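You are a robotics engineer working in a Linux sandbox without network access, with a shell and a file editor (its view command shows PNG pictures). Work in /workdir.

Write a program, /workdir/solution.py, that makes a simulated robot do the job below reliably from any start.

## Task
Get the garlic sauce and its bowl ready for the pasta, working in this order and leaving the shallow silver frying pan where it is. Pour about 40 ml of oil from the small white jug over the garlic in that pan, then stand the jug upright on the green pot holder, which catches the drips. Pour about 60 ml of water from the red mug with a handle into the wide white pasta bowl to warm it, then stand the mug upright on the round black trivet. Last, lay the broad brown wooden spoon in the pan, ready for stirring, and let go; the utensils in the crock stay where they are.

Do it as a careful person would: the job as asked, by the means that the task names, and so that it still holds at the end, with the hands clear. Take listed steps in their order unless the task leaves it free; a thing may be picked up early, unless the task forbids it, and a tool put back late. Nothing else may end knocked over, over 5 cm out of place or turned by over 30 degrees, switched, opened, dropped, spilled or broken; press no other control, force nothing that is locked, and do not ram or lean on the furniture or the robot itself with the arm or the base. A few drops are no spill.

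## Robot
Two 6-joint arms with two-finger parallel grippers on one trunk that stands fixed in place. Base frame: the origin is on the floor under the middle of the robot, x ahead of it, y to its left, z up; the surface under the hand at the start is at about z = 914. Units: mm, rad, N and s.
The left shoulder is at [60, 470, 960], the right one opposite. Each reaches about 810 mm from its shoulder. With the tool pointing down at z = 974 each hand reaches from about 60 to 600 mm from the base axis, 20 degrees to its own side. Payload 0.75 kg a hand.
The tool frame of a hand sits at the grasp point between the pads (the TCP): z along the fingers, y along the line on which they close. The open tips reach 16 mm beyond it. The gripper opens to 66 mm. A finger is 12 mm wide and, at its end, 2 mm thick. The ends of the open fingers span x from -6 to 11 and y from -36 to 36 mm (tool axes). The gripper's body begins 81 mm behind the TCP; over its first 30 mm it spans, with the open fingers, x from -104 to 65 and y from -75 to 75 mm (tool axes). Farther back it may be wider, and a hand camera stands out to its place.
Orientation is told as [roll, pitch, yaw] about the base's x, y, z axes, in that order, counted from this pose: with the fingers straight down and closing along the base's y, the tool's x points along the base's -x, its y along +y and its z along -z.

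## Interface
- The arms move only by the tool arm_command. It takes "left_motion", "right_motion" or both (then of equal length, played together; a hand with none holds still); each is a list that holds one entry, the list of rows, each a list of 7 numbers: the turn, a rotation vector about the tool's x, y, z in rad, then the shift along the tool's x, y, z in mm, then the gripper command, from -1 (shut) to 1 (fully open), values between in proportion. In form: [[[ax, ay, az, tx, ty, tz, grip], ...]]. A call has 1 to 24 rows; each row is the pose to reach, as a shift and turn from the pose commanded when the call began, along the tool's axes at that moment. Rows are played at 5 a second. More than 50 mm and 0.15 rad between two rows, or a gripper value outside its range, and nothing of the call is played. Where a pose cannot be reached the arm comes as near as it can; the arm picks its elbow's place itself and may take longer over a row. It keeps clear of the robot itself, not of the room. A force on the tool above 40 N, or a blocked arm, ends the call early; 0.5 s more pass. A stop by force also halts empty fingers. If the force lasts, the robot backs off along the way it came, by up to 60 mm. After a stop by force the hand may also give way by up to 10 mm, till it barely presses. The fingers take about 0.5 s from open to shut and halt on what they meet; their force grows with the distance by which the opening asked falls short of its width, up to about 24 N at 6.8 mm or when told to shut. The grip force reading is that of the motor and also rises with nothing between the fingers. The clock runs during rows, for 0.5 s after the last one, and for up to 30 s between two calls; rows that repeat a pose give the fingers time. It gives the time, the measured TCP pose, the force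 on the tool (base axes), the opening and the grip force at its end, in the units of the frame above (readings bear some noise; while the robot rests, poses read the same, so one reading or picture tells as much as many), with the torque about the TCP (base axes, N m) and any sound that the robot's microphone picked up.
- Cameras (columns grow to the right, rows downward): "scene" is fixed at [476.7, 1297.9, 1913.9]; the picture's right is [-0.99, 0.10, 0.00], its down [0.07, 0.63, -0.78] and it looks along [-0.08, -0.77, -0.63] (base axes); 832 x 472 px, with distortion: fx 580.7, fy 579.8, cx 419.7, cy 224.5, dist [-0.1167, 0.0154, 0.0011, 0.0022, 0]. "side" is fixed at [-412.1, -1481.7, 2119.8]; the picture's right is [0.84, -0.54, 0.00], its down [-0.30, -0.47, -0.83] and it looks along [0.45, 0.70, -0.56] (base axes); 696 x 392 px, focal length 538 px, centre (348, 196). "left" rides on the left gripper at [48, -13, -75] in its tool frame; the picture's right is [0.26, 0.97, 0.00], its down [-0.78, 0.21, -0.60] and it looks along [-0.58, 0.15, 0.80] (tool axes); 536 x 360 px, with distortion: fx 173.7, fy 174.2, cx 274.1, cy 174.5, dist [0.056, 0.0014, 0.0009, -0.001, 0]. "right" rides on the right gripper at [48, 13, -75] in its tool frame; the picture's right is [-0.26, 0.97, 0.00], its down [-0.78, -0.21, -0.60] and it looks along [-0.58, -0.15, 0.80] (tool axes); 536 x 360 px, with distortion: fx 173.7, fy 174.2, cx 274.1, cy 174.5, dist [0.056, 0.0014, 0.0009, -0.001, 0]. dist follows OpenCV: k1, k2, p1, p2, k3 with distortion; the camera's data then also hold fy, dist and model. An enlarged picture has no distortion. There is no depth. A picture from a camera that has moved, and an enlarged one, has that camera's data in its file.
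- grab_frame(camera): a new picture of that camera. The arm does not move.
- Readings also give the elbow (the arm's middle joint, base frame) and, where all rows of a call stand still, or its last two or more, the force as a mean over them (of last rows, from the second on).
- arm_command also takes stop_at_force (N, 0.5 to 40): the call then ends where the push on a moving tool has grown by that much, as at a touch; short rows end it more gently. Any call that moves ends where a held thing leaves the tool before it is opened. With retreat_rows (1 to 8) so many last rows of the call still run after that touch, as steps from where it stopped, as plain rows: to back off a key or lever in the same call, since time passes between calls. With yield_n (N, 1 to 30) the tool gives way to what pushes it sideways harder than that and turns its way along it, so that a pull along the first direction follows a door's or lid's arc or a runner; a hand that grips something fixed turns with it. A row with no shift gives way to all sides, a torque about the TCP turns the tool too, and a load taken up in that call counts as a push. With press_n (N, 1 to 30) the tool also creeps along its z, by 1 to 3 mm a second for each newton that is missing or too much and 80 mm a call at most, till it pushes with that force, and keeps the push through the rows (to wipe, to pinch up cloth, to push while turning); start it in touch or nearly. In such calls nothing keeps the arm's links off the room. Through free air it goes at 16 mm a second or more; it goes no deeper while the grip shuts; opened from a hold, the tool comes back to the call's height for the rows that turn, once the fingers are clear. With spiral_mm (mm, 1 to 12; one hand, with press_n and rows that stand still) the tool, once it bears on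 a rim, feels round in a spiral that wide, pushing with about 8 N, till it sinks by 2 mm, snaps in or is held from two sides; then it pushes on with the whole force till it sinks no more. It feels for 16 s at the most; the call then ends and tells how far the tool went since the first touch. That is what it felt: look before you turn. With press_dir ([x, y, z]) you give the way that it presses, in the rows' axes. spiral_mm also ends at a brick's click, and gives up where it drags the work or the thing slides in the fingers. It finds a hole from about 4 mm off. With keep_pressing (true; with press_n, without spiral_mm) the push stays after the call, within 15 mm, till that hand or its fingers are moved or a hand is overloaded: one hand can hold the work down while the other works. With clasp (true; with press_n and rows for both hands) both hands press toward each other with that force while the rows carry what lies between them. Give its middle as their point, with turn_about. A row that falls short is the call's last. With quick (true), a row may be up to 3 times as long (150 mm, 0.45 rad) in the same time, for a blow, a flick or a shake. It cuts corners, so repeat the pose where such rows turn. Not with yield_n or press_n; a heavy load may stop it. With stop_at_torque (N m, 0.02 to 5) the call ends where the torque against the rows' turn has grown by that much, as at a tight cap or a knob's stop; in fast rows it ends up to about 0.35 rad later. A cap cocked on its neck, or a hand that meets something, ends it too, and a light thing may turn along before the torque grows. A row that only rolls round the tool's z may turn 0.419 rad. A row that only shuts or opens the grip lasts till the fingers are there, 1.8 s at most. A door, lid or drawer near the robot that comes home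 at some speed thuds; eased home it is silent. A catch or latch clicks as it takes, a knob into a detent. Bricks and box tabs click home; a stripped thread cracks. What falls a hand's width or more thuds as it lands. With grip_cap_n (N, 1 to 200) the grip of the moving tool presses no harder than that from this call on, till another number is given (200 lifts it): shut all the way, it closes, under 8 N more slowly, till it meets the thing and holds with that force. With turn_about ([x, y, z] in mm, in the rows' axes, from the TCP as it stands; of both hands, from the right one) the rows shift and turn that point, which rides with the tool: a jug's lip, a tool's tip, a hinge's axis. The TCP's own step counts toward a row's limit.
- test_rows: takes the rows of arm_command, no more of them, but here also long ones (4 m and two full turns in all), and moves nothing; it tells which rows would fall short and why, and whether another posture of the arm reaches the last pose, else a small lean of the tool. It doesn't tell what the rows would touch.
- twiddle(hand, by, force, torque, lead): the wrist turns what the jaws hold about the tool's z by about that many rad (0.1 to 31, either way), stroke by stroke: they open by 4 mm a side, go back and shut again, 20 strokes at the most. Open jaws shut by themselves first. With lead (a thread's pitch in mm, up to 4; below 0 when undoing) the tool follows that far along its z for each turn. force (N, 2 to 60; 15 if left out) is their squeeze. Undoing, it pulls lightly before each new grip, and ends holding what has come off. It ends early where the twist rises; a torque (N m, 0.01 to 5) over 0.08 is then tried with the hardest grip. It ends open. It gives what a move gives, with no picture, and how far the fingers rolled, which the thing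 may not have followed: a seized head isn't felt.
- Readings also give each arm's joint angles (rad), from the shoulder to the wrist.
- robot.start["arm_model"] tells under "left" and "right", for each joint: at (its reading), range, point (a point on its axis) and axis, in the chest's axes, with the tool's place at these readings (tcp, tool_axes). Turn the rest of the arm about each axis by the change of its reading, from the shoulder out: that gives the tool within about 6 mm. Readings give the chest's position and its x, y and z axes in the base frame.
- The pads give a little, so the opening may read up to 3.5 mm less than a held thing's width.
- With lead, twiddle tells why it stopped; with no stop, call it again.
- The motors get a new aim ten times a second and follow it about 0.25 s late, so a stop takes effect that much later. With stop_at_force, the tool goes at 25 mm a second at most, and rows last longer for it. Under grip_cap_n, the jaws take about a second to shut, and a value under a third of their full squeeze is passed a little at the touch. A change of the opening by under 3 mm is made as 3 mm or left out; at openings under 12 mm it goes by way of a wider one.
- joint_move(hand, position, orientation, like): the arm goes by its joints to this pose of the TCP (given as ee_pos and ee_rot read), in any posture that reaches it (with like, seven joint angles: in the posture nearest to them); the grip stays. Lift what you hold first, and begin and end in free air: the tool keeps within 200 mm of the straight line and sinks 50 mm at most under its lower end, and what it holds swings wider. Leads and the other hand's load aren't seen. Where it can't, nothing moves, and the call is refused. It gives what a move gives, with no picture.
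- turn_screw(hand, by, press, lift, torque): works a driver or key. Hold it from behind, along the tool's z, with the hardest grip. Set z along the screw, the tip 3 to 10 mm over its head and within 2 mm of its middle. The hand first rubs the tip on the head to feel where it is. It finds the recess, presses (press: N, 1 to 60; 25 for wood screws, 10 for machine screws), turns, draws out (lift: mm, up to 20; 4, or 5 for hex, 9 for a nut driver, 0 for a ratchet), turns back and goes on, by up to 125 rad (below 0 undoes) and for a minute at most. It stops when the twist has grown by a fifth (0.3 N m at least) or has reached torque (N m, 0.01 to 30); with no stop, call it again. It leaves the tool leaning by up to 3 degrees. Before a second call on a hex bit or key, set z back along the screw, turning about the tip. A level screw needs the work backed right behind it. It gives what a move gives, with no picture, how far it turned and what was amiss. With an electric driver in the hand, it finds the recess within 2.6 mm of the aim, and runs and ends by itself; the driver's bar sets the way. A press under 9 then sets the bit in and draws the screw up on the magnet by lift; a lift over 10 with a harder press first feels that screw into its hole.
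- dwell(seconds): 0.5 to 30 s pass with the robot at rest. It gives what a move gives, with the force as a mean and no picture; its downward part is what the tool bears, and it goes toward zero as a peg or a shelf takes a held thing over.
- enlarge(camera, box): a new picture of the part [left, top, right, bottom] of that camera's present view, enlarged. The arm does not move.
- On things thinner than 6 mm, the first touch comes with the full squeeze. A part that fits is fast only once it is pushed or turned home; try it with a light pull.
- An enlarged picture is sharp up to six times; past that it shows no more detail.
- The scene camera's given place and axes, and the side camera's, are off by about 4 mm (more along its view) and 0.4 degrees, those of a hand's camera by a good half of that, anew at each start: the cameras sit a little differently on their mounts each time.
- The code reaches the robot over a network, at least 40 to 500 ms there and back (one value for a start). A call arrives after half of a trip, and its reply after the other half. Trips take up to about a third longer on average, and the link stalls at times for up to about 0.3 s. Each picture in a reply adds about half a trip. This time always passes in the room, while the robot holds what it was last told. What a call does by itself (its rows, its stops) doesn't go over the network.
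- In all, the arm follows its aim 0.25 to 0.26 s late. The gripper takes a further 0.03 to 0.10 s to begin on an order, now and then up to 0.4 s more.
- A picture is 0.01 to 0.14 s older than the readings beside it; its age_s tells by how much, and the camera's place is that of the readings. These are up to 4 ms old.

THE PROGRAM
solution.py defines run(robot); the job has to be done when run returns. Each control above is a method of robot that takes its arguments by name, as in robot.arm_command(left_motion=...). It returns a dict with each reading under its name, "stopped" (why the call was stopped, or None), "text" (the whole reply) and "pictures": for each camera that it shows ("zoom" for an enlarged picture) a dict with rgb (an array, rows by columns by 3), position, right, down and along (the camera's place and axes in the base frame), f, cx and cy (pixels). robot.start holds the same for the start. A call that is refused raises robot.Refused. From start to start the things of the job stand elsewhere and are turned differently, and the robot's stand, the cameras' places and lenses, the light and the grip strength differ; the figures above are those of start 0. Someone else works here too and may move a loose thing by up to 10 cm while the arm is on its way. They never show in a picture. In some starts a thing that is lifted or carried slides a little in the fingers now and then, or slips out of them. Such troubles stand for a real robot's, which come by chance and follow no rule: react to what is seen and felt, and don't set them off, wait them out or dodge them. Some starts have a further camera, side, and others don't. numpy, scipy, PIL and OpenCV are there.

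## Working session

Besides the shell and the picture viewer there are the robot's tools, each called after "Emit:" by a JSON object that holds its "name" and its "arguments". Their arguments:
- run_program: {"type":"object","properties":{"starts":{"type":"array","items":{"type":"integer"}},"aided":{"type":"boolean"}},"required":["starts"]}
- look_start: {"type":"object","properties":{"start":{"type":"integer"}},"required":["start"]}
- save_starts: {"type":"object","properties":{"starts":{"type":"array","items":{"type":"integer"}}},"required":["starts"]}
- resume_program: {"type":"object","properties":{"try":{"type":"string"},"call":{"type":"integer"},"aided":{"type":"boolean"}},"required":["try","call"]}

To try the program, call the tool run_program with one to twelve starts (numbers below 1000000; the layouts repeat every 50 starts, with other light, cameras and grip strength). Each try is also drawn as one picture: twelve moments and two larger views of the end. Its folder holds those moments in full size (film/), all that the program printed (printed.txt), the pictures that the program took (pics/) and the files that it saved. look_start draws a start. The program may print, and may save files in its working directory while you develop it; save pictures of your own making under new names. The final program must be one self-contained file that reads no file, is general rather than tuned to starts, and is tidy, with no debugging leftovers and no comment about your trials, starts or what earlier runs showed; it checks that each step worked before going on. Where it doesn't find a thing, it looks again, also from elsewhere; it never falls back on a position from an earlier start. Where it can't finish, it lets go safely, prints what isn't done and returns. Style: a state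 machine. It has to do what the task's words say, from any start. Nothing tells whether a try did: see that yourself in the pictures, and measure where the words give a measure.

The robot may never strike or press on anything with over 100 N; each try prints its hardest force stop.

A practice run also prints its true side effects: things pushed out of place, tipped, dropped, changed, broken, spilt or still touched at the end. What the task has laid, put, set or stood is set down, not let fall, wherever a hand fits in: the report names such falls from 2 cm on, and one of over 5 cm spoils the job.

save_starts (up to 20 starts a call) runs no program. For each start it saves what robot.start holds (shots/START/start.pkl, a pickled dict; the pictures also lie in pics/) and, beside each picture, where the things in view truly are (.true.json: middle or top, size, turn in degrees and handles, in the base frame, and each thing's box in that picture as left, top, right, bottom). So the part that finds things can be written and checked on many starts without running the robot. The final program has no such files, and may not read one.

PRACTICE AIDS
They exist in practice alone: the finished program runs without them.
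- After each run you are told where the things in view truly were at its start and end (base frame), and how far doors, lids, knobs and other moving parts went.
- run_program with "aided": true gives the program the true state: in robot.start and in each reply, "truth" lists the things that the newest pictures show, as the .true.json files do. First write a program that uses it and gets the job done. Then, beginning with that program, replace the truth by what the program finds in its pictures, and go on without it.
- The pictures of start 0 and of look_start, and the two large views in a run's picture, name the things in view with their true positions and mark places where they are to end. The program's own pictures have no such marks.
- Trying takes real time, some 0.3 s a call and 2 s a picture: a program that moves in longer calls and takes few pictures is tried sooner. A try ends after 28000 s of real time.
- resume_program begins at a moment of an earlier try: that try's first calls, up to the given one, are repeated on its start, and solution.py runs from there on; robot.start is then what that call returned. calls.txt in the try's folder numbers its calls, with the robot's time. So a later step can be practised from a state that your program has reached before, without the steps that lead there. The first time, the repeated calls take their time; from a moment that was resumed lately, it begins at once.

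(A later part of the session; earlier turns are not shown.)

```bash
cd /workdir; cat src/a_geometry.py src/b_pictures.py src/c_shapes.py
```

```text
"""Oil over the garlic, water into the pasta bowl, wooden spoon into the pan.

Lengths are in mm, angles in rad, volumes in ml. A pose is a 4 x 4 matrix in the base frame.
"""
from collections import Counter, namedtuple
from contextlib import suppress
from copy import copy
from dataclasses import dataclass
from enum import Enum, auto
from functools import cache, cached_property
from itertools import groupby, product

import cv2
import numpy as np
from scipy.interpolate import CubicSpline, PchipInterpolator
from scipy.optimize import least_squares
from scipy.spatial.transform import Rotation

COUNTER, PLATE = 914.0, 833.0    # heights of the worktop and of the plate between the arms
X, Y, Z = np.eye(3)
inv = np.linalg.inv
norm = np.linalg.norm


class Trouble(Exception):
    """A step did not work and has to be done again."""


# ---------------------------------------------------------------- geometry

def rot(vector):
    vector = np.asarray(vector, float)
    return Rotation.from_rotvec(vector.reshape(-1, 3)).as_matrix().reshape(vector.shape + (3,))


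def rotvec(matrix):
    return Rotation.from_matrix(matrix).as_rotvec()


def pose(rotation=np.eye(3), position=(0, 0, 0)):
    rotation, position = np.asarray(rotation), np.asarray(position)
    result = np.zeros(np.broadcast_shapes(rotation.shape[:-2], position.shape[:-1]) + (4, 4))
    result[..., :3, :3], result[..., :3, 3], result[..., 3, 3] = rotation, position, 1
    return result


def spin(axis, angle):
    return rot(np.multiply.outer(angle, axis))


def apply(frame, points):
    return np.asarray(points, float) @ np.swapaxes(frame[..., :3, :3], -1, -2) + (
        frame[..., None, :3, 3] if frame.ndim > 2 else frame[:3, 3])


def shifted(frame, step):
    return pose(frame[..., :3, :3], frame[..., :3, 3] + step)


def turned(frame, vector, pivot):
    rotation = rot(vector)
    return pose(rotation @ frame[:3, :3], pivot + rotation @ (frame[:3, 3] - pivot))


def difference(a, b):
    """The turn and the shift, in base axes, that lead from pose a to pose b."""
    return np.r_[rotvec(b[:3, :3] @ a[:3, :3].T), b[:3, 3] - a[:3, 3]]


def nudged(frame, twist):
    return pose(rot(twist[:3]) @ frame[:3, :3], frame[:3, 3] + twist[3:])


def between(a, b, mm, rad):
    """Evenly spaced poses after a, up to b."""
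    twist = difference(a, b)
    count = int(max(norm(twist[:3]) / rad, norm(twist[3:]) / mm)) + 1
    steps = np.outer(np.arange(1, count + 1) / count, twist)
    return pose(rot(steps[:, :3]) @ a[:3, :3], a[:3, 3] + steps[:, 3:])


def unit(vectors):
    return vectors / (norm(vectors, axis=-1, keepdims=True) + 1e-12)


def wrap(angle):
    return (angle + np.pi) % (2 * np.pi) - np.pi


def bearing(vector):
    return np.arctan2(vector[..., 1], vector[..., 0])


def polar(radius, angle, height=0.0):
    return np.stack(np.broadcast_arrays(radius * np.cos(angle), radius * np.sin(angle), height), -1)


def ramp(value, zero, one):
    return np.clip((value - zero) / (one - zero), 0, 1)


def around(count):
    return np.linspace(-np.pi, np.pi, count, endpoint=False)


def apart(a, b):
    """The level distance between two poses."""
    return norm((a - b)[..., :2, 3], axis=-1)


def tilt_of(frame):
    return np.arccos(np.clip(frame[2, 2], -1, 1))


def upright(frame, height=None):
    return pose(spin(Z, bearing(frame[:3, 0])), frame[:3, 3] if height is None else [*frame[:2, 3], height])


# ---------------------------------------------------------------- kinematics

SHOULDER = {"left": np.array([60.0, 470.0, 960.0]), "right": np.array([60.0, -470.0, 960.0])}
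MIRROR = {"left": -1, "right": 1}
UPPER_ARM, FOREARM, HAND_LENGTH, ELBOW_BEND = 305.9, 300.0, 199.7, 0.196
JOINT_MIN = np.array([-3.054, -1.815, 0.035, -3.054, -1.8326, -3.054])
JOINT_MAX = np.array([3.054, 1.2217, 3.107, 3.054, 2.145, 3.054])
LONGEST_LEVER = 462    # beyond it the shoulder can hold a vessel, but not raise it
DOWN = np.diag([-1.0, 1.0, -1.0])


def inverse_kinematics(side, tools, offsets):
    """The joint readings for each tool pose, elbow up and wrist bent forward, and how many rad they have to spare."""
    reach = tools[..., :3, 3] - HAND_LENGTH * tools[..., :3, 2] - SHOULDER[side]
    distance = norm(reach, axis=-1)
    cosine = (distance ** 2 - UPPER_ARM ** 2 - FOREARM ** 2) / (2 * UPPER_ARM * FOREARM)
    elbow, waist, mirror = np.arccos(np.clip(cosine, -1, 1)), bearing(reach), MIRROR[side]
    lift = np.arccos(reach[..., 2] / distance) - np.arctan2(FOREARM * np.sin(elbow), UPPER_ARM + FOREARM * np.cos(elbow))
    wrist = np.swapaxes(spin(Z, waist) @ spin(Y, lift + elbow), -1, -2) @ tools[..., :3, :3]
    bend = np.arccos(np.clip(wrist[..., 2, 2], -1, 1))
    joints = np.stack([mirror * waist, lift - ELBOW_BEND, elbow + ELBOW_BEND, mirror * bearing(wrist[..., :2, 2]), bend,
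                       mirror * np.arctan2(wrist[..., 2, 1], -wrist[..., 2, 0])], -1) - offsets
    slack = np.minimum(joints - JOINT_MIN, JOINT_MAX - joints).min(-1)
    stretch = np.where(cosine < 1, elbow - offsets[2], 1 - cosine)
    return joints, np.minimum(slack, np.minimum(stretch - 0.1, bend - 0.1))


def forward_kinematics(side, joints):
    """The tool pose, and the places of shoulder, elbow and wrist."""
    q, mirror = np.moveaxis(joints, -1, 0), MIRROR[side]
    waist = spin(Z, mirror * q[0])
    forearm = waist @ spin(Y, q[1] + q[2])
    hand = forearm @ spin(Z, mirror * q[3]) @ spin(Y, q[4]) @ spin(Z, mirror * q[5])
    elbow = SHOULDER[side] + UPPER_ARM * (waist @ spin(Y, q[1] + ELBOW_BEND))[..., 2]
    wrist = elbow + FOREARM * forearm[..., 2]
    return pose(hand, wrist + HAND_LENGTH * hand[..., 2]), np.stack(np.broadcast_arrays(SHOULDER[side], elbow, wrist), -2)


def lever(side, joints):
    """How far from the shoulder the weight of the arm and its load acts."""
    tool, links = forward_kinematics(side, joints)
    middle = 0.3 * links[..., 1, :] + 0.5 * links[..., 2, :] + 0.2 * tool[..., :3, 3]
    return norm((middle - SHOULDER[side])[..., :2], axis=-1)


# Sections of a finger, with a margin: z, half its width, and the distances of its inner and outer face from the pad.
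FINGER = np.array([(-72, 28, 7, 34), (-56, 26, 5.5, 34), (-44, 27.5, 5, 34), (-36, 23.5, 4.5, 25), (16, 9.5, -0.5, 9)])


def behind_fingers(points, eye, gap):
    """Which points the fingers cover for the hand's camera; all in tool axes."""
    depths = np.arange(-72, 16.1, 2)
    width, inner, outer = (np.interp(depths, FINGER[:, 0], sizes) for sizes in FINGER.T[1:])
    rays = (points - eye)[..., None, :]
    share = (depths - eye[2]) / np.maximum(rays[..., 2], 1e-3)
    x, y = abs(eye[0] + share * rays[..., 0]), abs(eye[1] + share * rays[..., 1]) - gap / 2
    return ((share < 1.05) & (x < width) & (y > inner) & (y < outer)).any(-1)


# ---------------------------------------------------------------- pictures

ANY, RED = 0, 1    # kinds of edge: any change of colour, or red on the inner side
Outline = namedtuple("Outline", "points tangents outward kinds")
Fit = namedtuple("Fit", "pose support")


def joined(outlines):
    return Outline(*(np.concatenate(parts) for parts in zip(*outlines)))


def outline_of(points, tangents, outward, kind=ANY, keep=None):
    parts = (points, unit(tangents), np.broadcast_to(outward, points.shape), np.full(len(points), kind))
    return Outline(*(part if keep is None else part[keep] for part in parts))


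def moved(outline, frame):
    rotation = frame[:3, :3].T
    return Outline(apply(frame, outline.points), outline.tangents @ rotation, outline.outward @ rotation, outline.kinds)


class Picture:
    """A picture with its camera model.

    `hidden` tells which points the robot's own body covers, and `closer` takes an enlarged picture around some points.
    """
    DIRECTIONS = 16

    def __init__(self, data):
        self.rgb = np.asarray(data["rgb"], np.uint8)
        self.size = np.array(self.rgb.shape[1::-1])
        self.focal = np.array([data["f"], data.get("fy") or data["f"]], float)
        self.centre = np.array([data["cx"], data["cy"]], float)
        self.distortion = np.array(data["dist"] if data.get("dist") is not None else np.zeros(5), float)
        self.pose = pose(np.column_stack([data["right"], data["down"], data["along"]]), data["position"])
        self.hidden = lambda points: np.zeros(points.shape[:-1], bool)
        self.closer, self._edge_maps = None, {}

    @property
    def eye(self):
        return self.pose[:3, 3]

    def project(self, points):
        local = (points - self.eye) @ self.pose[:3, :3]
        x, y = np.moveaxis(np.clip(local[..., :2] / np.maximum(local[..., 2:], 1.0), -2, 2), -1, 0)
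        k1, k2, p1, p2, k3 = self.distortion
        square = x * x + y * y
        gain = 1 + square * (k1 + square * (k2 + square * k3))
        return self.centre + self.focal * np.stack([x * gain + 2 * p1 * x * y + p2 * (square + 2 * x * x),
                                                    y * gain + 2 * p2 * x * y + p1 * (square + 2 * y * y)], -1)

    def shows(self, points):
        pixels = self.project(points)
        return ((pixels > 3) & (pixels < self.size - 4)).all(-1) & ~self.hidden(points)

    def cover(self, clouds):
        """Hide all that lies behind the hull of one of these clouds of points."""
        mask = np.zeros(self.size[::-1], np.uint8)
        for cloud in clouds:
            cv2.fillConvexPoly(mask, cv2.convexHull(self.project(cloud).astype(np.int32)), 1)
        self.hidden = lambda points: self.lookup(mask, self.project(points)) > 0

    def lookup(self, image, pixels):
        index = np.clip(np.round(pixels).astype(int), 0, self.size - 1)
        return image[index[..., 1], index[..., 0]]

    def sample(self, image, pixels):
        pixels = pixels.astype(np.float32)
        return cv2.remap(image, pixels[..., 0], pixels[..., 1], cv2.INTER_LINEAR, borderMode=cv2.BORDER_REPLICATE)

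    @cached_property
    def colour(self):
        """Log brightness, redness and yellowness: their steps hardly depend on the light."""
        logs = np.log(cv2.GaussianBlur(self.rgb.astype(np.float32), (0, 0), 0.8 if self.distortion.any() else 1.2) + 12)
        return np.dstack([logs.mean(2), 2.5 * (logs[..., 0] - logs[..., 1]), 2.5 * (logs[..., 1] - logs[..., 2])])

    def edge_map(self, slack):
        """Strength (0 to 1) of the edges within `slack` pixels, by kind and direction."""
        if not self._edge_maps:
            across, down = (cv2.Sobel(self.colour, cv2.CV_32F, k, 1 - k) / 8 for k in (1, 0))
            half = self.DIRECTIONS // 2
            slopes = [across * np.float32(np.cos(a)) + down * np.float32(np.sin(a)) for a in around(self.DIRECTIONS)[:half]]
            sizes = [cv2.sqrt(cv2.transform(s * s, np.ones((1, 3), np.float32))) for s in slopes]
            plain = [(sizes[k] - 2 * sizes[k - half // 2]) / (sizes[k] + 0.03) for k in range(half)]
            red = [(sign * slopes[k][..., 1] - 2 * abs(slopes[k - half // 2][..., 1])) / (abs(slopes[k][..., 1]) + 0.1)
                   for sign in (-1, 1) for k in range(half)]
            self._edge_maps[0] = (255 * np.clip(plain + plain + red, 0, 1)).astype(np.uint8)
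        if slack not in self._edge_maps:
            kernel = cv2.getStructuringElement(cv2.MORPH_ELLIPSE, (slack // 2 * 2 + 1,) * 2)
            self._edge_maps[slack] = np.array([cv2.GaussianBlur(cv2.dilate(layer, kernel), (0, 0), slack / 2)
                                               for layer in self._edge_maps[0]])
        return self._edge_maps[slack]

    def normals(self, outline):
        """Where an outline lies in the picture, and its outward normals there."""
        pixels = self.project(outline.points)
        along = unit(self.project(outline.points + 0.3 * outline.tangents) - pixels)
        normals = along[:, ::-1] * [1, -1]
        outward = self.project(outline.points + 0.3 * outline.outward) - pixels
        return pixels, normals * np.where((normals * outward).sum(1) < 0, -1, 1)[:, None]

    def edge_strength(self, pixels, normals, kinds, slack):
        direction = np.round((bearing(normals) + np.pi) / (2 * np.pi) * self.DIRECTIONS).astype(int) % self.DIRECTIONS
        index = np.clip(np.round(pixels).astype(int), 0, self.size - 1)
        return self.edge_map(slack)[kinds * self.DIRECTIONS + direction, index[..., 1], index[..., 0]] / 255

    def nearest_edges(self, pixels, normals, kinds, span):
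        """The offset along each normal to the best edge within `span` pixels, and its weight."""
        offsets = np.arange(-span - 0.5, span + 0.6, 0.5)
        slopes = 2 * np.gradient(self.sample(self.colour, pixels[:, None] + normals[:, None] * offsets[:, None]), axis=1)
        strength = np.where(kinds[:, None] == RED, np.maximum(-slopes[..., 1], 0) / 2, norm(slopes, axis=2))
        rows = np.arange(len(pixels))
        best = np.clip((strength * np.exp(-0.7 * (offsets / span) ** 2)).argmax(1), 1, len(offsets) - 2)
        before, peak, after = (strength[rows, best + k] for k in (-1, 0, 1))
        refinement = np.clip((before - after) / (2 * (before - 2 * peak + after) - 1e-9), -1, 1)
        return offsets[best] + refinement / 2, np.minimum(peak / 0.04, 1) * (peak >= np.maximum(before, after))


def visible_outline(picture, shape, frame):
    outline = moved(shape.outline(apply(inv(frame), picture.eye)), frame)
    shown = picture.shows(outline.points)
    return Outline(*(part[shown] for part in outline))


def linearised(picture, shape, frame, modes):
    """A shape's edges in a picture, and how they move with each mode: a turn about its middle, with a shift."""
    outline = visible_outline(picture, shape, frame)
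    if len(outline.points) < 20:
        return None
    pixels, normals = picture.normals(outline)
    motions = [np.cross(mode[:3], outline.points - apply(frame, shape.middle)) + mode[3:] for mode in modes]
    slopes = np.stack([(picture.project(outline.points + 1e-3 * m) - pixels) / 1e-3 for m in motions], -1)
    return pixels, normals, outline.kinds, slopes


def fit_shape(picture, shape, guess, modes):
    """Lay a shape's outline onto a picture. Each row of `modes` is a way in which the guess may be off, at a usual size."""
    amounts, random = np.zeros(len(modes)), np.random.default_rng(0)

    def placed():
        twist = amounts @ modes
        return shifted(turned(guess, twist[:3], apply(guess, shape.middle)), twist[3:])

    for slack in (16, 8, 4, 2):
        edges = linearised(picture, shape, placed(), modes)
        if edges is None:
            return Fit(guess, 0.0)
        pixels, normals, kinds, slopes = edges
        leverage = norm(slopes, axis=1).mean(0)
        if slack > 2 and leverage.max() < slack * (1.5 if slack > 8 else 1):
            continue
        width = np.minimum(1, 2.5 * slack / leverage) if amounts.any() else 1
        trials = np.vstack([0 * amounts, random.normal(size=(2500, len(modes))) * width])
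        for _ in range(5):
            strength = picture.edge_strength(pixels + np.einsum("nij,kj->kni", slopes, trials), normals, kinds, slack)
< truncated lines 333-342 >
..., 0 * amounts
        for _ in range(6):
            trust = weights / (1 + ((offsets - slopes @ step) / (0.35 * span)) ** 2) ** 2
            step = np.linalg.solve((slopes.T * trust) @ slopes + 4 * np.eye(len(modes)), (slopes.T * trust) @ offsets - 4 * amounts)
        amounts = amounts + step
    return Fit(placed(), picture.edge_strength(pixels + normals * (slopes @ step)[:, None], normals, kinds, 1).mean())


def straight_lines(picture):
    """The straight edges in a picture: the rays to their ends, in camera axes, and their lengths."""
    grid = np.stack(np.meshgrid(*(np.arange(0, n, 0.5) for n in picture.size)), -1)

    def rays(pixels):
        return np.insert((pixels - picture.centre) / picture.focal, 2, 1, axis=-1)

    grey = (255 * (picture.rgb.mean(2) / 255) ** 0.6).astype(np.uint8)
    straightened = picture.sample(grey, picture.project(apply(picture.pose, 2000 * rays(grid))))
    found = cv2.createLineSegmentDetector(cv2.LSD_REFINE_STD, 0.6, 0.7, 1.0).detect(straightened)[0]
    ends = np.zeros((0, 2, 2)) if found is None else found.reshape(-1, 2, 2) / 2
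    lengths = norm(ends[:, 0] - ends[:, 1], axis=1)
    keep = (lengths > 10) & picture.shows(apply(picture.pose, 2000 * rays(ends.mean(1))))
    return unit(rays(ends[keep])), lengths[keep]


def line_errors(lines, orientations):
    """For each camera orientation, the angle by which each line misses the nearest of the room's three directions."""
    normals, middles = (unit(v) @ np.swapaxes(orientations, -1, -2) for v in (np.cross(lines[:, 0], lines[:, 1]), lines.sum(1)))
    errors = normals / np.sqrt(np.maximum(1 - middles ** 2, 0.04))
    return np.take_along_axis(errors, abs(errors).argmin(-1)[..., None], -1)[..., 0]


def line_spread(lengths):
    return np.hypot(0.006, 1.2 / lengths ** 1.5)


def fixed_camera_turn(picture):
    """The small turn that makes the room's edges run along its three directions."""
    lines, lengths = straight_lines(picture)

    def residuals(scaled):
        misses = 2 * line_errors(lines, rot(0.007 * scaled) @ picture.pose[:3, :3]) / line_spread(lengths)
        return np.r_[0.7 * misses / np.sqrt(1 + misses ** 2 / 2), scaled]

    return 0.007 * least_squares(residuals, np.zeros(3)).x


# ---------------------------------------------------------------- shapes

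def tube(line, eye, half_width, half_depth):
    """Both sides of a thin bar along a line, as seen from the eye; its width lies along y."""
    tangents = np.gradient(line, axis=0)
    side = unit(np.cross(tangents, line - eye))
    reach = np.hypot(half_width * side[:, 1], half_depth * norm(side[:, ::2], axis=1))[:, None]
    return np.vstack([line + reach * side, line - reach * side]), np.vstack([tangents] * 2), np.vstack([side, -side])


class Vessel:
    """A round vessel. Its origin is the middle of its foot, and its handle points along x.

    `looks` rates its colours from 0 to 1, `wet` the step in colour from its liquid up to its wall.
    `marks` are the heights on the wall at which the liquid's edge is read. A pinch that leans along the rim by more
    than `most_lean` is too loose for pouring.
    """
    yaws, stands_out, opening, gaps, least_support = np.zeros(1), False, 33, (2.5, 12), 0.3

    def __init__(self, name, profile, wall, floor, spout, handle, section, most_lean, marks, kind, wet, looks):
        heights, radii = np.transpose(profile)
        self.name, self.wall, self.floor, self.spout, self.section, self.kind = name, wall, floor, spout, section, kind
        self.height, self.reach, self.profile = heights[-1], radii.max(), PchipInterpolator(heights, radii)
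        self.middle, self.most_lean, self.marks, self.wet, self.looks = 0.6 * self.height * Z, most_lean, marks, wet, looks
        self.hull = np.vstack([polar(radius, around(8), height) for radius, height in ((45, 0), (80, 60), (50, self.height))])
        bend = PchipInterpolator(np.linspace(0, 1, len(handle)), handle)(np.linspace(0, 1, 30))
        self.handle = np.insert(bend, 1, 0, axis=1)
        rings = [polar(self.profile(height) - 6, around(10), height) for height in (6, 35, 65, self.height - 6)]
        self.skin = np.vstack(rings + [self.handle[8:24:5]])

    @cached_property
    def plain(self):
        """The same vessel without handle and spout: it looks alike however it is turned."""
        plain = copy(self)
        plain.handle, plain.spout = [], 0.0
        return plain

    def radius(self, height, angle):
        height = np.clip(height, 0, self.height)
        flare = np.clip((height - self.height + 21) / 21, 0, 1) ** 1.5
        return self.profile(height) + self.spout * flare * np.exp(-(wrap(angle - np.pi) / 0.345) ** 2)

    def rim(self, angle):
        return polar(self.radius(self.height, angle) - self.wall / 2, angle, self.height - self.wall / 2)

    def patch(self, eye):
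        heights = np.repeat([25, 40, 55, 70], 5)
        return polar(self.profile(heights), bearing(eye) + np.tile(np.linspace(-0.8, 0.8, 5), 4), heights)

    def inner_wall(self, height, angle):
        return polar(self.radius(height, angle) - self.wall, angle, height)

    def open_to(self, points, eye):
        """Which points of the inner wall the eye sees through the mouth."""
        flat = points.reshape(-1, 3)
        facing = (unit(flat * [1, 1, 0]) * unit(flat - eye)).sum(1) > 0.1
        return (facing & ~(self.depth_inside(flat, eye)[:, 2:] < self.wall + 1).any(1)).reshape(points.shape[:-1])

    @cached_property
    def cells(self):
        """The middles of the 2 mm cubes that make up the inside."""
        axes = np.arange(-39, 40, 2.0), np.arange(-39, 40, 2.0), np.arange(self.floor + 1, self.height, 2.0)
        cells = np.stack(np.meshgrid(*axes), -1).reshape(-1, 3)
        return cells[norm(cells[:, :2], axis=1) < self.radius(cells[:, 2], bearing(cells)) - self.wall]

    def volumes(self, up, levels):
        """The volumes under these levels when this direction, in the vessel's axes, points up."""
        heights = np.sort(self.cells @ up)
        return 0.008 * np.searchsorted(heights, np.add.outer(levels, np.linspace(-0.95, 0.95, 20))).mean(-1)

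    def capacity(self, lip, tilt):
        """What stays inside at this tilt toward the lip: all that lies under the lowest crest on the way out."""
        up = polar(-np.sin(tilt), lip, np.cos(tilt))
        wall = self.inner_wall(np.linspace(0.6, 0.99, 40)[:, None] * self.height, around(120))
        return self.volumes(up, (wall @ up).max(0).min())

    def tilt_for(self, lip, volume, height):
        """The tilt toward the lip at which so much liquid reaches this height on the wall."""
        tilts = np.linspace(0, 1.5, 31)
        volumes = [self.volumes(up, self.inner_wall(height, lip) @ up) for up in polar(-np.sin(tilts), lip, np.cos(tilts))]
        return np.interp(-volume, -np.array(volumes), tilts)

    def depth_inside(self, points, eye):
        """How deep the lines of sight from these points to the eye run inside the vessel's outer skin."""
        way = points[:, None] + unit(eye - points)[:, None] * np.linspace(2, 100, 34)[:, None]
        depth = self.radius(way[..., 2], bearing(way)) - norm(way[..., :2], axis=-1)
        return np.where((way[..., 2] > 0) & (way[..., 2] < self.height - self.wall / 2), depth, np.nan)

    def outline(self, eye):
        facing, distance = bearing(eye), norm(eye[:2])
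        sides = []
        heights = np.linspace(4, self.height - 5, 400)
        radii = self.profile(heights)
        cosine = (radii - self.profile(heights, 1) * (heights - eye[2])) / distance
        for sign in (1, -1):
            angles = facing + sign * np.arccos(np.clip(cosine, -1, 1))
            line = polar(radii, angles, heights)
            tangents, round_there = np.gradient(line, axis=0), self.radius(heights, angles) < radii + 0.3
            spaced = np.diff(np.cumsum(norm(tangents, axis=1)) // 3.3, prepend=-1) > 0
            sides.append(outline_of(line, tangents, polar(1, angles), self.kind, (abs(cosine) < 1) & round_there & spaced))
        angles = facing + np.linspace(-1.3, 1.3, 24)
        sides.append(outline_of(polar(self.profile(1.5), angles, 1.5), polar(1, angles + np.pi / 2), polar(1, angles), self.kind))
        if len(self.handle):
            sides.append(outline_of(*tube(self.handle, eye, *self.section), self.kind))
        body = joined(sides)
        clear = ~(self.depth_inside(body.points, eye) > 0.7).any(1)
        angles = around(96)
        line, tangents = self.rim(angles), self.rim(angles + 0.01) - self.rim(angles - 0.01)
        side = unit(np.cross(tangents, eye - line))
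        nearness = (polar(1, angles) * unit(eye - line)).sum(1)
        outer = outline_of(line + side * self.wall / 2, tangents, side, self.kind, nearness < 0.1)
        if self.kind == RED:
            inner = outline_of(polar(self.reach - 1.35, angles, self.height - 1.25), tangents, -side, RED)
        else:
            inner = outline_of(line - side * self.wall / 2, tangents, -side, ANY, nearness > -0.05)
        return joined([Outline(*(part[clear] for part in body)), outer, inner])


class Dish:
    """A round, flat thing whose origin lies on the counter; things rest on it at the height `floor`.

    `looks` rates the colours of its patch (radius, height) from 0 to 1. A stream may be aimed `aims` off its middle,
    and the lip is held `lead` beyond the aim, since a thin stream runs back under it.
    """
    yaws, stands_out = np.zeros(1), True

    def __init__(self, name, radius, height, patch, floor, looks, aims=(), lead=0):
        self.name, self.reach, self.height, self.floor, self.looks = name, radius, height, floor, looks
        self.middle, self.aims, self.lead = height * Z, aims, lead
        self.plain, self.spots = self, polar(patch[0] * np.sqrt(np.linspace(0.02, 1, 30)), 2.4 * np.arange(30), patch[1])

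    def patch(self, eye):
        return self.spots

    def outline(self, eye):
        angles = around(90)
        return outline_of(polar(self.reach, angles, self.height), polar(1, angles + np.pi / 2), polar(1, angles))


class Mat(Dish):
    """A square mat with round corners."""
    yaws = around(12) / 4

    def outline(self, eye):
        sides = [(polar(1, angle), polar(1, angle + np.pi / 2)) for angle in around(4)]
        steps = np.linspace(-0.6, 0.6, 16)[:, None]
        return joined([outline_of(self.reach * (out + steps * along) + self.middle, along + 0 * steps, out) for out, along in sides])


class Utensil:
    """A flat utensil with rounded edges. Its origin is its middle, and its blade points along x.

    `hold` is the pose at which it is pinched: near to where it balances, with x along the two edges there.
    `looks` rates the colours of its blade from 0 to 1.
    """
    middle, blade, rounding, opening, gaps, least_support = np.zeros(3), 110 * X, 2.5, 66, (3, 64), 0.37

    def __init__(self, name, corners, hold, looks):
        self.name, self.hold, self.looks = name, hold, looks
        corners = np.insert(corners + corners[:1], 2, 0, axis=1)
        lengths = np.r_[0, np.cumsum(norm(np.diff(corners, axis=0), axis=1))]
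        curve, stations = CubicSpline(lengths, corners, bc_type="periodic"), np.arange(0, lengths[-1], 4)
        self.hull, self.tangents = curve(stations), unit(curve(stations, 1))
        self.outward = np.cross(self.tangents, Z)
        self.skin = np.vstack([self.grown(-7), apply(hold, list(product([0], (-31, 31), (-8, 8))))])    # with the fingertips

    def grown(self, width):
        return (self.hull + width * self.outward)[::6]

    def outline(self, eye):
        side = unit(np.cross(self.tangents, eye - self.hull))
        side *= np.sign((side * self.outward).sum(1))[:, None]
        return outline_of(self.hull + self.rounding * (side - self.outward), self.tangents, side)


class Fingertips:
    """The ends of the open fingers, in tool axes."""
    middle = np.zeros(3)

    @staticmethod
    def outline(eye):
        edges, steps = [], np.linspace(1.5, 8, 10)[:, None]
        for side in (1, -1):
            corner = np.array([9.3, 33 * side, 16])
            for along, outward in ((-X, -side * Y), (unit(side * Y - 0.23 * X), X)):
                edges.append(outline_of(corner + steps * along, along + 0 * steps, outward))
        return joined(edges)


JUG = Vessel("jug", [(0, 27.7), (4, 29.1), (12, 31.6), (22, 34.7), (32, 37.4), (42, 37.1), (54, 34.7), (66, 32.0),
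                     (78, 29.65), (88, 30.05), (100.2, 30.9)], wall=2.9, floor=4.0, spout=8.3,
             handle=[(34.3, 83.1), (38.5, 85.7), (46.1, 87.4), (55.3, 85.9), (63.7, 80.8), (69.5, 72.8), (71.2, 63.7),
                     (68.6, 54.6), (63.3, 45.6), (56.3, 37.5), (48.2, 31.2), (41, 28.9)], section=(6.7, 4.5),
             most_lean=0.3, marks=(55, 70, 84), kind=ANY, wet=lambda light, red, yellow: 0.5 + 0.5 * ramp(light - yellow / 2, 0, 0.1),
             looks=lambda light, red, yellow: ramp(light, -1.0, -0.5) * ramp(yellow, 0.15, -0.05) * ramp(abs(red + 0.12), 0.5, 0.25))
MUG = Vessel("mug", [(0, 36.3), (3, 37.6), (8, 37.8), (30, 38.3), (60, 38.9), (88, 39.4), (95.5, 39.8)],
             wall=3.4, floor=5.0, spout=0.0,
             handle=[(45, 77.5), (51.6, 80.5), (59.1, 78.5), (66.4, 71.8), (71.4, 59.5), (69.5, 46.5), (61.9, 34.6),
                     (52, 27.2), (42, 23.2)], section=(6.9, 4.5),
             most_lean=0.6, marks=(42, 52, 62), kind=RED, wet=lambda light, red, yellow: 0.3 + 0.7 * ramp(red, 0, 0.04),
             looks=lambda light, red, yellow: ramp(red, 0.8, 1.8))
SPOON = Utensil("spoon", [(-152.5, -0.5), (-145.4, -8.4), (-127, -11.3), (-85.6, -10.8), (-39.5, -9.8), (-2.7, -10.5), (13.3, -13.1),
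                          (27.1, -20.8), (48, -31.6), (75.7, -38.9), (103.2, -41.2), (128.5, -35.8), (145.3, -24.4), (151.7, -10.7),
                          (151.8, 7.9), (147, 23.8), (133.2, 30.5), (107.8, 28.6), (75.8, 21.8), (48.1, 16), (24.9, 12),
                          (-2.7, 10.7), (-48.7, 10.6), (-94.8, 11.1), (-131.6, 11.3), (-145.3, 8.5)],
                hold=pose(spin(Z, -0.08), (61, -8.5, 0)),
                looks=lambda light, red, yellow: ramp(red, 0.25, 0.55) * ramp(yellow, 0.45, 0.85) * ramp(light, -0.9, -0.5))
PAN = Dish("pan", radius=133, height=63, patch=(75, 26), floor=26, aims=(0, 25, 48, 68),
           looks=lambda light, red, yellow: (0.4 + 0.6 * ramp(yellow, 0.1, 0.6)) * ramp(red, -1.2, -0.7))
BOWL = Dish("bowl", radius=115.5, height=44, patch=(100, 38), floor=8, aims=(0, 20), lead=20,
            looks=lambda light, red, yellow: ramp(light, 0.0, 0.3) * ramp(yellow, 0.0, -0.25))
TRIVET = Dish("trivet", radius=90, height=14.5, patch=(80, 16), floor=18,
              looks=lambda light, red, yellow: (ramp(light, 0.0, -0.3) * ramp(light, -1.6, -1.2)
                                                * ramp(np.hypot(red, yellow + 0.1), 0.6, 0.3)))
HOLDER = Mat("pot holder", radius=92, height=6, patch=(75, 12), floor=12, looks=lambda light, red, yellow: ramp(red, -0.4, -0.9))
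```

```bash
cd /workdir; cat src/d_search.py; cat dev/t104.py dev/t105.py
```

```text
# ---------------------------------------------------------------- finding things

def grid_around(centre, reach, step):
    axes = [np.arange(-r, r + 1e-6, step) for r in np.broadcast_to(reach, 2)]
    return np.insert(np.stack(np.meshgrid(*axes), -1).reshape(-1, 2), 2, 0, axis=1) + centre


def worktop(side):
    """The spots on the counter, the stove and the middle of the robot's plate that an arm can work at."""
    spots = np.vstack([grid_around([560, 0, COUNTER], (330, 900), 6), grid_around([60, 0, COUNTER], (108, 150), 6)])
    return spots[norm((spots - SHOULDER[side])[:, :2], axis=1) < 840]


def counter_colour(picture):
    """The colour of the free counter on the left; where that is out of view, the middling colour of the picture."""
    points = grid_around([560, 400, COUNTER], (200, 350), 20)
    points = points[picture.shows(points)]
    colours = picture.lookup(picture.colour, picture.project(points)) if len(points) > 100 else picture.colour[::4, ::4]
    return np.median(colours.reshape(-1, 3), axis=0)


def masked_mean(values, shown):
    return (values * shown).sum(-1) / (shown.sum(-1) + 0.1 * shown.shape[-1]) * 1.1


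def all_round(strength, shown, normals):
    """A mean of edge strengths that is high only if the edges show on all sides."""
    sectors = np.eye(8)[np.round(bearing(normals) / (np.pi / 4)).astype(int) % 8]
    means = ((strength * shown) @ sectors + 0.4) / (shown @ sectors + 2)
    return np.exp(np.log(means).mean(-1))


def match(picture, shape, spots, yaw, reference, slack):
    """How well colours and edges fit the shape if it stands on each of these neighbouring spots."""
    frame = pose(spin(Z, yaw), spots.mean(0))
    eye, steps = apply(inv(frame), picture.eye), (spots - frame[:3, 3])[:, None]

    def looks(pixels):
        return shape.looks(*np.moveaxis(picture.sample(picture.colour, pixels) - reference, -1, 0))

    points = apply(frame, shape.patch(eye)) + steps
    pixels = picture.project(points)
    scores = masked_mean(looks(pixels), picture.shows(points))
    likely = scores > 0.2
    if likely.any():
        outline = moved(shape.outline(eye), frame)
        points, normals = outline.points + steps[likely], picture.normals(outline)[1]
        pixels = picture.project(points)
        strength = picture.edge_strength(pixels, normals, outline.kinds, slack)
        if shape.stands_out:
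            strength *= 1 - 0.7 * looks(pixels + normals * 12 * picture.focal[0] / norm(eye))
        scores[likely] *= all_round(strength, picture.shows(points), normals)
    return scores * likely


def best_place(picture, shape, spots, reference):
    scores = np.array([match(picture, shape, spots, yaw, reference, 1) for yaw in shape.yaws])
    turn, spot = np.unravel_index(scores.argmax(), scores.shape)
    return scores.max(), pose(spin(Z, shape.yaws[turn]), spots[spot])


def likely_places(picture, shape, spots, reference):
    """The best few poses of a shape on or near the spots, each with its score."""
    tiles = np.unique(spots // 250, axis=0, return_inverse=True)[1].ravel()
    scores = np.zeros(len(spots))
    for tile in range(tiles.max() + 1):
        scores[tiles == tile] = match(picture, shape, spots[tiles == tile], 0.0, reference, 2)
    found = []
    while len(found) < 6 and scores.max() > 0.02:
        seed = spots[scores.argmax()]
        scores[norm(spots - seed, axis=1) < 50] = 0
        found.append(best_place(picture, shape, grid_around(seed, shape.reach / 5, 2.5), reference))
    return sorted(found, key=lambda item: -item[0])


def blade_match(picture, colours, utensil, frames):
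    """How well a map of the blade's colours fills the blade in each pose, and no more than that."""
    inside, outside = (masked_mean(picture.lookup(colours, picture.project(points)), picture.shows(points))
                       for points in (apply(frames, ring[ring[:, 0] > 80]) for ring in map(utensil.grown, (-10, 12))))
    return inside * (1 - outside)


def likely_lies(picture, colours, utensil, spots):
    """The best few poses of a utensil with its blade over one of the spots, level or with its handle propped up."""
    def score(frames):
        points = apply(frames, utensil.hull[::2])
        pixels = picture.project(points)
        along = picture.project(apply(frames, (utensil.hull + utensil.tangents)[::2])) - pixels
        edges = picture.edge_strength(pixels, along[..., ::-1] * [1, -1], ANY, 2)
        return blade_match(picture, colours, utensil, frames) * masked_mean(edges, picture.shows(points))

    spots = spots[picture.shows(spots) & (picture.lookup(colours, picture.project(spots)) > 0.4)]
    if not len(spots):
        return []
    turns = (spin(Z, around(120))[:, None] @ spin(Y, [0, 0.18])).reshape(-1, 1, 3, 3)
    frames, found = pose(turns, spots) @ pose(position=-utensil.blade), []
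    scores = np.array([score(row) for row in frames])
    while len(found) < 4 and scores.max() > 0.08:
        turn, spot = np.unravel_index(scores.argmax(), scores.shape)
        found.append(frames[turn, spot])
        note("lie", scores.max())
        scores[(turns[:, 0, :, 0] @ turns[turn, 0, :, 0] > 0.97)[:, None] & (norm(spots - spots[spot], axis=1) < 50)] = 0
    return found


def fit_utensil(picture, utensil, guesses, doubt):
    """Fit a utensil that lies about as in one of the guesses."""
    def fitted(start, size):
        turns = np.column_stack([start[:3, :3].T * [[0.012], [0.005], [0.005]], np.zeros((3, 3))])
        return fit_shape(picture, utensil, start, size * np.vstack([turns, np.eye(6)[3:]]))

    best = max((fitted(guess, doubt) for guess in guesses), key=lambda fit: fit.support)
    return fitted(best.pose, 3)


def recognise(picture, vessel, guess, tilt, shift):
    """Fit a standing vessel whose handle may point anywhere."""
    body = fit_shape(picture, vessel.plain, guess, np.diag([tilt, tilt, 1e-3, shift, shift, 3 + shift * tilt * 10])).pose
    turns = body @ pose(spin(Z, around(72)))
    scores = []
    for turn in turns:
        outline = visible_outline(picture, vessel, turn)
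        scores.append((picture.edge_strength(*picture.normals(outline), outline.kinds, 4) - 0.15).sum())
    return fit_shape(picture, vessel, turns[np.argmax(scores)], np.diag([tilt, tilt, 0.08, 2, 2, 2]))


def slips(thing, frame, tool):
    """The ways in which a pinched thing may have moved in the fingers, as modes for a fit."""
    up, across, lever = frame[:3, 2], tool[:3, 1], apply(frame, thing.middle) - apply(tool, 7 * Z)
    along = np.cross(up, across)
    hinges = [np.r_[axis, np.cross(axis, lever)] for axis in (0.04 * across, 0.045 * along, 0.12 * up)]
    return np.array(hinges + [np.r_[0.08 * up, 0, 0, 0]] + [np.r_[0, 0, 0, step] for step in (3 * up, 1.5 * across, 1.5 * along)])


def fit_in_hand(picture, thing, guess, tool):
    """Fit a pinched thing, which may have slid along the fingers or swung far round the line between the pads."""
    fits, inward = [], np.sign(apply(inv(tool) @ guess, thing.middle)[1])
    for slide, swing in sorted(product((0, 12, 24), (0, 0.17, -0.17, 0.35, -0.35, 0.55, -0.55)), key=lambda g: g[0] / 50 + abs(g[1])):
        start = turned(shifted(guess, slide * tool[:3, 2]), tool[:3, :3] @ (slide / 120 * inward, swing, 0), apply(tool, 7 * Z))
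        fits.append(fit_shape(picture, thing, start, slips(thing, start, tool)))
        if fits[-1].support > (0.42 if slide or swing else 0.35):
            break
    best = max(fits, key=lambda fit: fit.support - 0.1 * norm(difference(guess, fit.pose)[:3])).pose
    return fit_shape(picture, thing, best, slips(thing, best, tool) / 2)


def lies_still(picture, earlier, thing, frame):
    """Whether a held thing's edges lie in this picture just where they lay in the earlier one."""
    outline = visible_outline(picture, thing, frame)
    if len(outline.points) < 20:
        return False
    offsets, weights = zip(*(view.nearest_edges(*picture.normals(outline), outline.kinds, 3) for view in (picture, earlier)))
    changes = abs(np.subtract(*offsets))[np.minimum(*weights) > 0.5]
    return len(changes) > 20 and np.median(changes) < 0.5


VOLUMES = np.arange(5, 200, 0.5)


def filling_scores(picture, vessel, frame):
    """For each of VOLUMES, how clearly the picture shows the edge that so much liquid would draw on the inner wall."""
    wall, up = vessel.inner_wall(np.arange(vessel.floor + 2, vessel.height - 4, 0.4)[:, None], around(120)), frame[2, :3]
    shown = vessel.open_to(wall[::5], apply(inv(frame), picture.eye)) & picture.shows(apply(frame, wall[::5]))
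    shown = np.repeat(shown, 5, 0)[:len(wall)]
    if not shown.any():
        return 0 * VOLUMES
    facing = np.cross(np.gradient(wall, axis=1), np.gradient(wall, axis=0))[shown]
    level = np.cross(up, facing)
    pixels, normals = picture.normals(moved(outline_of(wall[shown], level, unit(np.cross(facing, level))), frame))

    def step(way):
        taps = [np.sign(k) * picture.sample(picture.colour, (pixels + k * way + j * way[:, ::-1] * [1, -1])[None])[0]
                for k in (-3, -1.5, 1.5, 3) for j in (-3, 0, 3)]
        return 2 * np.mean(taps, axis=0)

    across, along = step(normals), step(normals[:, ::-1] * [1, -1])
    size = norm(across, axis=1)
    strength = np.clip((size - 1.5 * norm(along, axis=1)) / (size + 0.06), 0, 1) * vessel.wet(*across.T)
    nearness = np.maximum(1 - abs(VOLUMES[:, None] - vessel.volumes(up, wall[shown] @ up)) / 2, 0)
    return nearness @ strength / (nearness.sum(1) + 15)


def read_filling(scores, expected, doubt):
    """The volume that each picture's scores show near the one that they agree on; NaN where a picture shows none."""
    blur = np.exp(-0.5 * ((VOLUMES[:, None] - VOLUMES) / 4) ** 2)
    agreed = np.mean([(blur * row).max(1) for row in scores], axis=0) * np.exp(-0.1 * ((VOLUMES - expected) / doubt) ** 2)
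    near = np.array(scores) * np.exp(-0.5 * ((VOLUMES - VOLUMES[agreed.argmax()]) / 10) ** 2)
    return np.where(near.max(1) > 0.17, VOLUMES[near.argmax(1)], np.nan)


from t102 import *
def fit_views(pictures, shape, guess, modes):
    modes = np.broadcast_to(modes, (len(pictures), *np.shape(modes)[-2:]))
    amounts, random = np.zeros(modes.shape[1]), np.random.default_rng(0)
    def placed(ways):
        twist = amounts @ ways
        return shifted(turned(guess, twist[:3], apply(guess, shape.middle)), twist[3:])
    def edges():
        found = [(picture, linearised(picture, shape, placed(ways), ways)) for picture, ways in zip(pictures, modes)]
        return [(picture, *edge) for picture, edge in found if edge]
    for slack in (16, 8, 4, 2):
        views = edges()
        if not views: return Fit(guess, 0.0)
        leverage = np.max([norm(slopes, axis=1).mean(0) for *_, slopes in views], axis=0)
        if slack > 2 and leverage.max() < slack * (1.5 if slack > 8 else 1): continue
        width = np.minimum(1, 2.5 * slack / leverage) if amounts.any() else 1
        trials = np.vstack([0 * amounts, random.normal(size=(2500, len(amounts))) * width])
        for _ in range(5):
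            strength = np.hstack([picture.edge_strength(pixels + np.einsum("nij,kj->kni", slopes, trials,optimize=True), normals, kinds, slack) for picture, pixels, normals, kinds, slopes in views])
            best = trials[np.argsort(0.002 / len(views) * ((amounts + trials) ** 2).sum(1) - strength.mean(1))[:25]]
            trials = np.vstack([best, np.repeat(best, 20, 0) + random.normal(size=(500, len(amounts))) * best.std(0) * 0.5])
        amounts = amounts + best[0]
    for span in (4, 3, 2, 2):
        views = edges()
        if not views: return Fit(guess, 0.0)
        offsets, weights = np.hstack([picture.nearest_edges(pixels, normals, kinds, span) for picture, pixels, normals, kinds, _ in views])
        slopes, step = np.vstack([np.einsum("ni,nij->nj", normals, slopes) for _, _, normals, _, slopes in views]), 0 * amounts
        for _ in range(6):
            trust = weights / (1 + ((offsets - slopes @ step) / (0.35 * span)) ** 2) ** 2
            step = np.linalg.solve((slopes.T * trust) @ slopes + 4 * np.eye(len(amounts)), (slopes.T * trust) @ offsets - 4 * amounts)
        amounts = amounts + step
    return Fit(placed(modes[0]), [picture.edge_strength(pixels + slopes @ step, normals, kinds, 1).mean() for picture, pixels, normals, kinds, slopes in views])
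def shade(p,tool,shrink):
    B=HAND_BALLS.copy(); B[:6,1]-=np.sign(B[:6,1])*14; C=apply(tool,B[:,:3]); R=B[:,3]-shrink
    def hidden(points):
        rays = unit(p.eye - points)[..., None, :]; offsets = C - points[..., None, :]
        along = np.maximum((offsets * rays).sum(-1,keepdims=True), 0)
        return (norm(offsets - along * rays, axis=-1) < R).any(-1)
    p.hidden=hidden
def joint(hp,fps,V,F,tool,size):
    views=[hp]
    for p in fps:
        f=fit_shape(p,V,F,np.diag([.05,.05,.05,7,7,7]))
        if f.support>.15:
            d=apply(F,V.middle)-apply(f.pose,V.middle); p.pose=shifted(p.pose,d); 
            if hasattr(p,'tool0'): shade(p,shifted(tool,d),0)
            views.append(p)
    S=slips(V,F,tool)*size; n=len(views); M=np.zeros((n,7+3*(n-1),6)); M[:,:7]=S; M[1:,:7,3:]=0
    for k in range(1,n): M[k,4+3*k:7+3*k,3:]=np.eye(3)*1.0
    f=fit_views(views,V,F,M)
    return f
if __name__=='__main__':
  out=[]; mode=sys.argv[2]
  for n,V,s in [x for x in seqs('060*') if x[1].name==sys.argv[3]][int(sys.argv[1])::2]:
    T=None; R=[]
    for e in s:
        hp=lpic(e['hand']); tool=hp.tool
        F=e['hand']['frame'] if T is None else fit_in_hand(hp,V,tool@T,tool).pose
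        fps=[lpic(l) for l in e['fixed']][:1 if '1' in mode else 2]
        if 'm' in mode:
            for p in fps: shade(p,tool,0); p.tool0=1
        f=joint(hp,fps,V,F,tool,1.0) if fps else Fit(F,[0])
        T=inv(tool)@f.pose; R.append((T,tool,f.support))
    out.append((n,V.name,R))
  pickle.dump(out,open('o104_%s_%s_%s.pkl'%(sys.argv[1],mode,sys.argv[3]),'wb'))
from t102 import *
v=sys.argv[1]; S={n:s for n,V,s in seqs('060*') if V.name==v}; V=SH[v]
for mode in sys.argv[2:]:
  O={n:f for k in (0,1) for n,_,f in pickle.load(open('o104_%d_%s_%s.pkl'%(k,mode,v),'rb'))} if mode!='cur' else {n:[(inv(lpic(e['hand']).tool)@e['hand']['frame'],lpic(e['hand']).tool,[0]) for e in s] for n,s in S.items()}
  print('==',mode); C=[]; SC=[]; J=[]
  for n,s in S.items():
    if len(s)!=len(O[n]): continue
    txt=''; sc=[]; cap=None; exp=V is MUG and 112 or 88
    ax=np.array([np.degrees(T[:2,2]) for T,_,_ in O[n]]); J.append(np.abs(np.diff(ax[3:-3],axis=0)).mean(0))
    for e,(T,tool,sup) in zip(s,O[n]):
        F=tool@T
        if 'peak' in e: cap=V.capacity(bearing(-F[2,:3]),tilt_of(F)); txt+=' P %s'%np.degrees(T[:2,2]).round(1)
        if 'gauge' in e: sc.append(filling_scores(lpic(e['gauge']),V,F)); SC.append(sc[-1].max())
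        if 'dose' in e:
            r=read_filling(sc,exp if cap is None else cap+8,30); sc=[]; txt+=' %s'%r.round()
            if cap: C.append(np.nanmedian(r)-cap); txt+=' c %.0f'%C[-1]
    print(n[9:],txt)
  print('clings %.1f +- %.1f, edge score %.3f, jitter'%(np.nanmean(C),np.nanstd(C),np.mean(SC)),np.mean(J,0))
```

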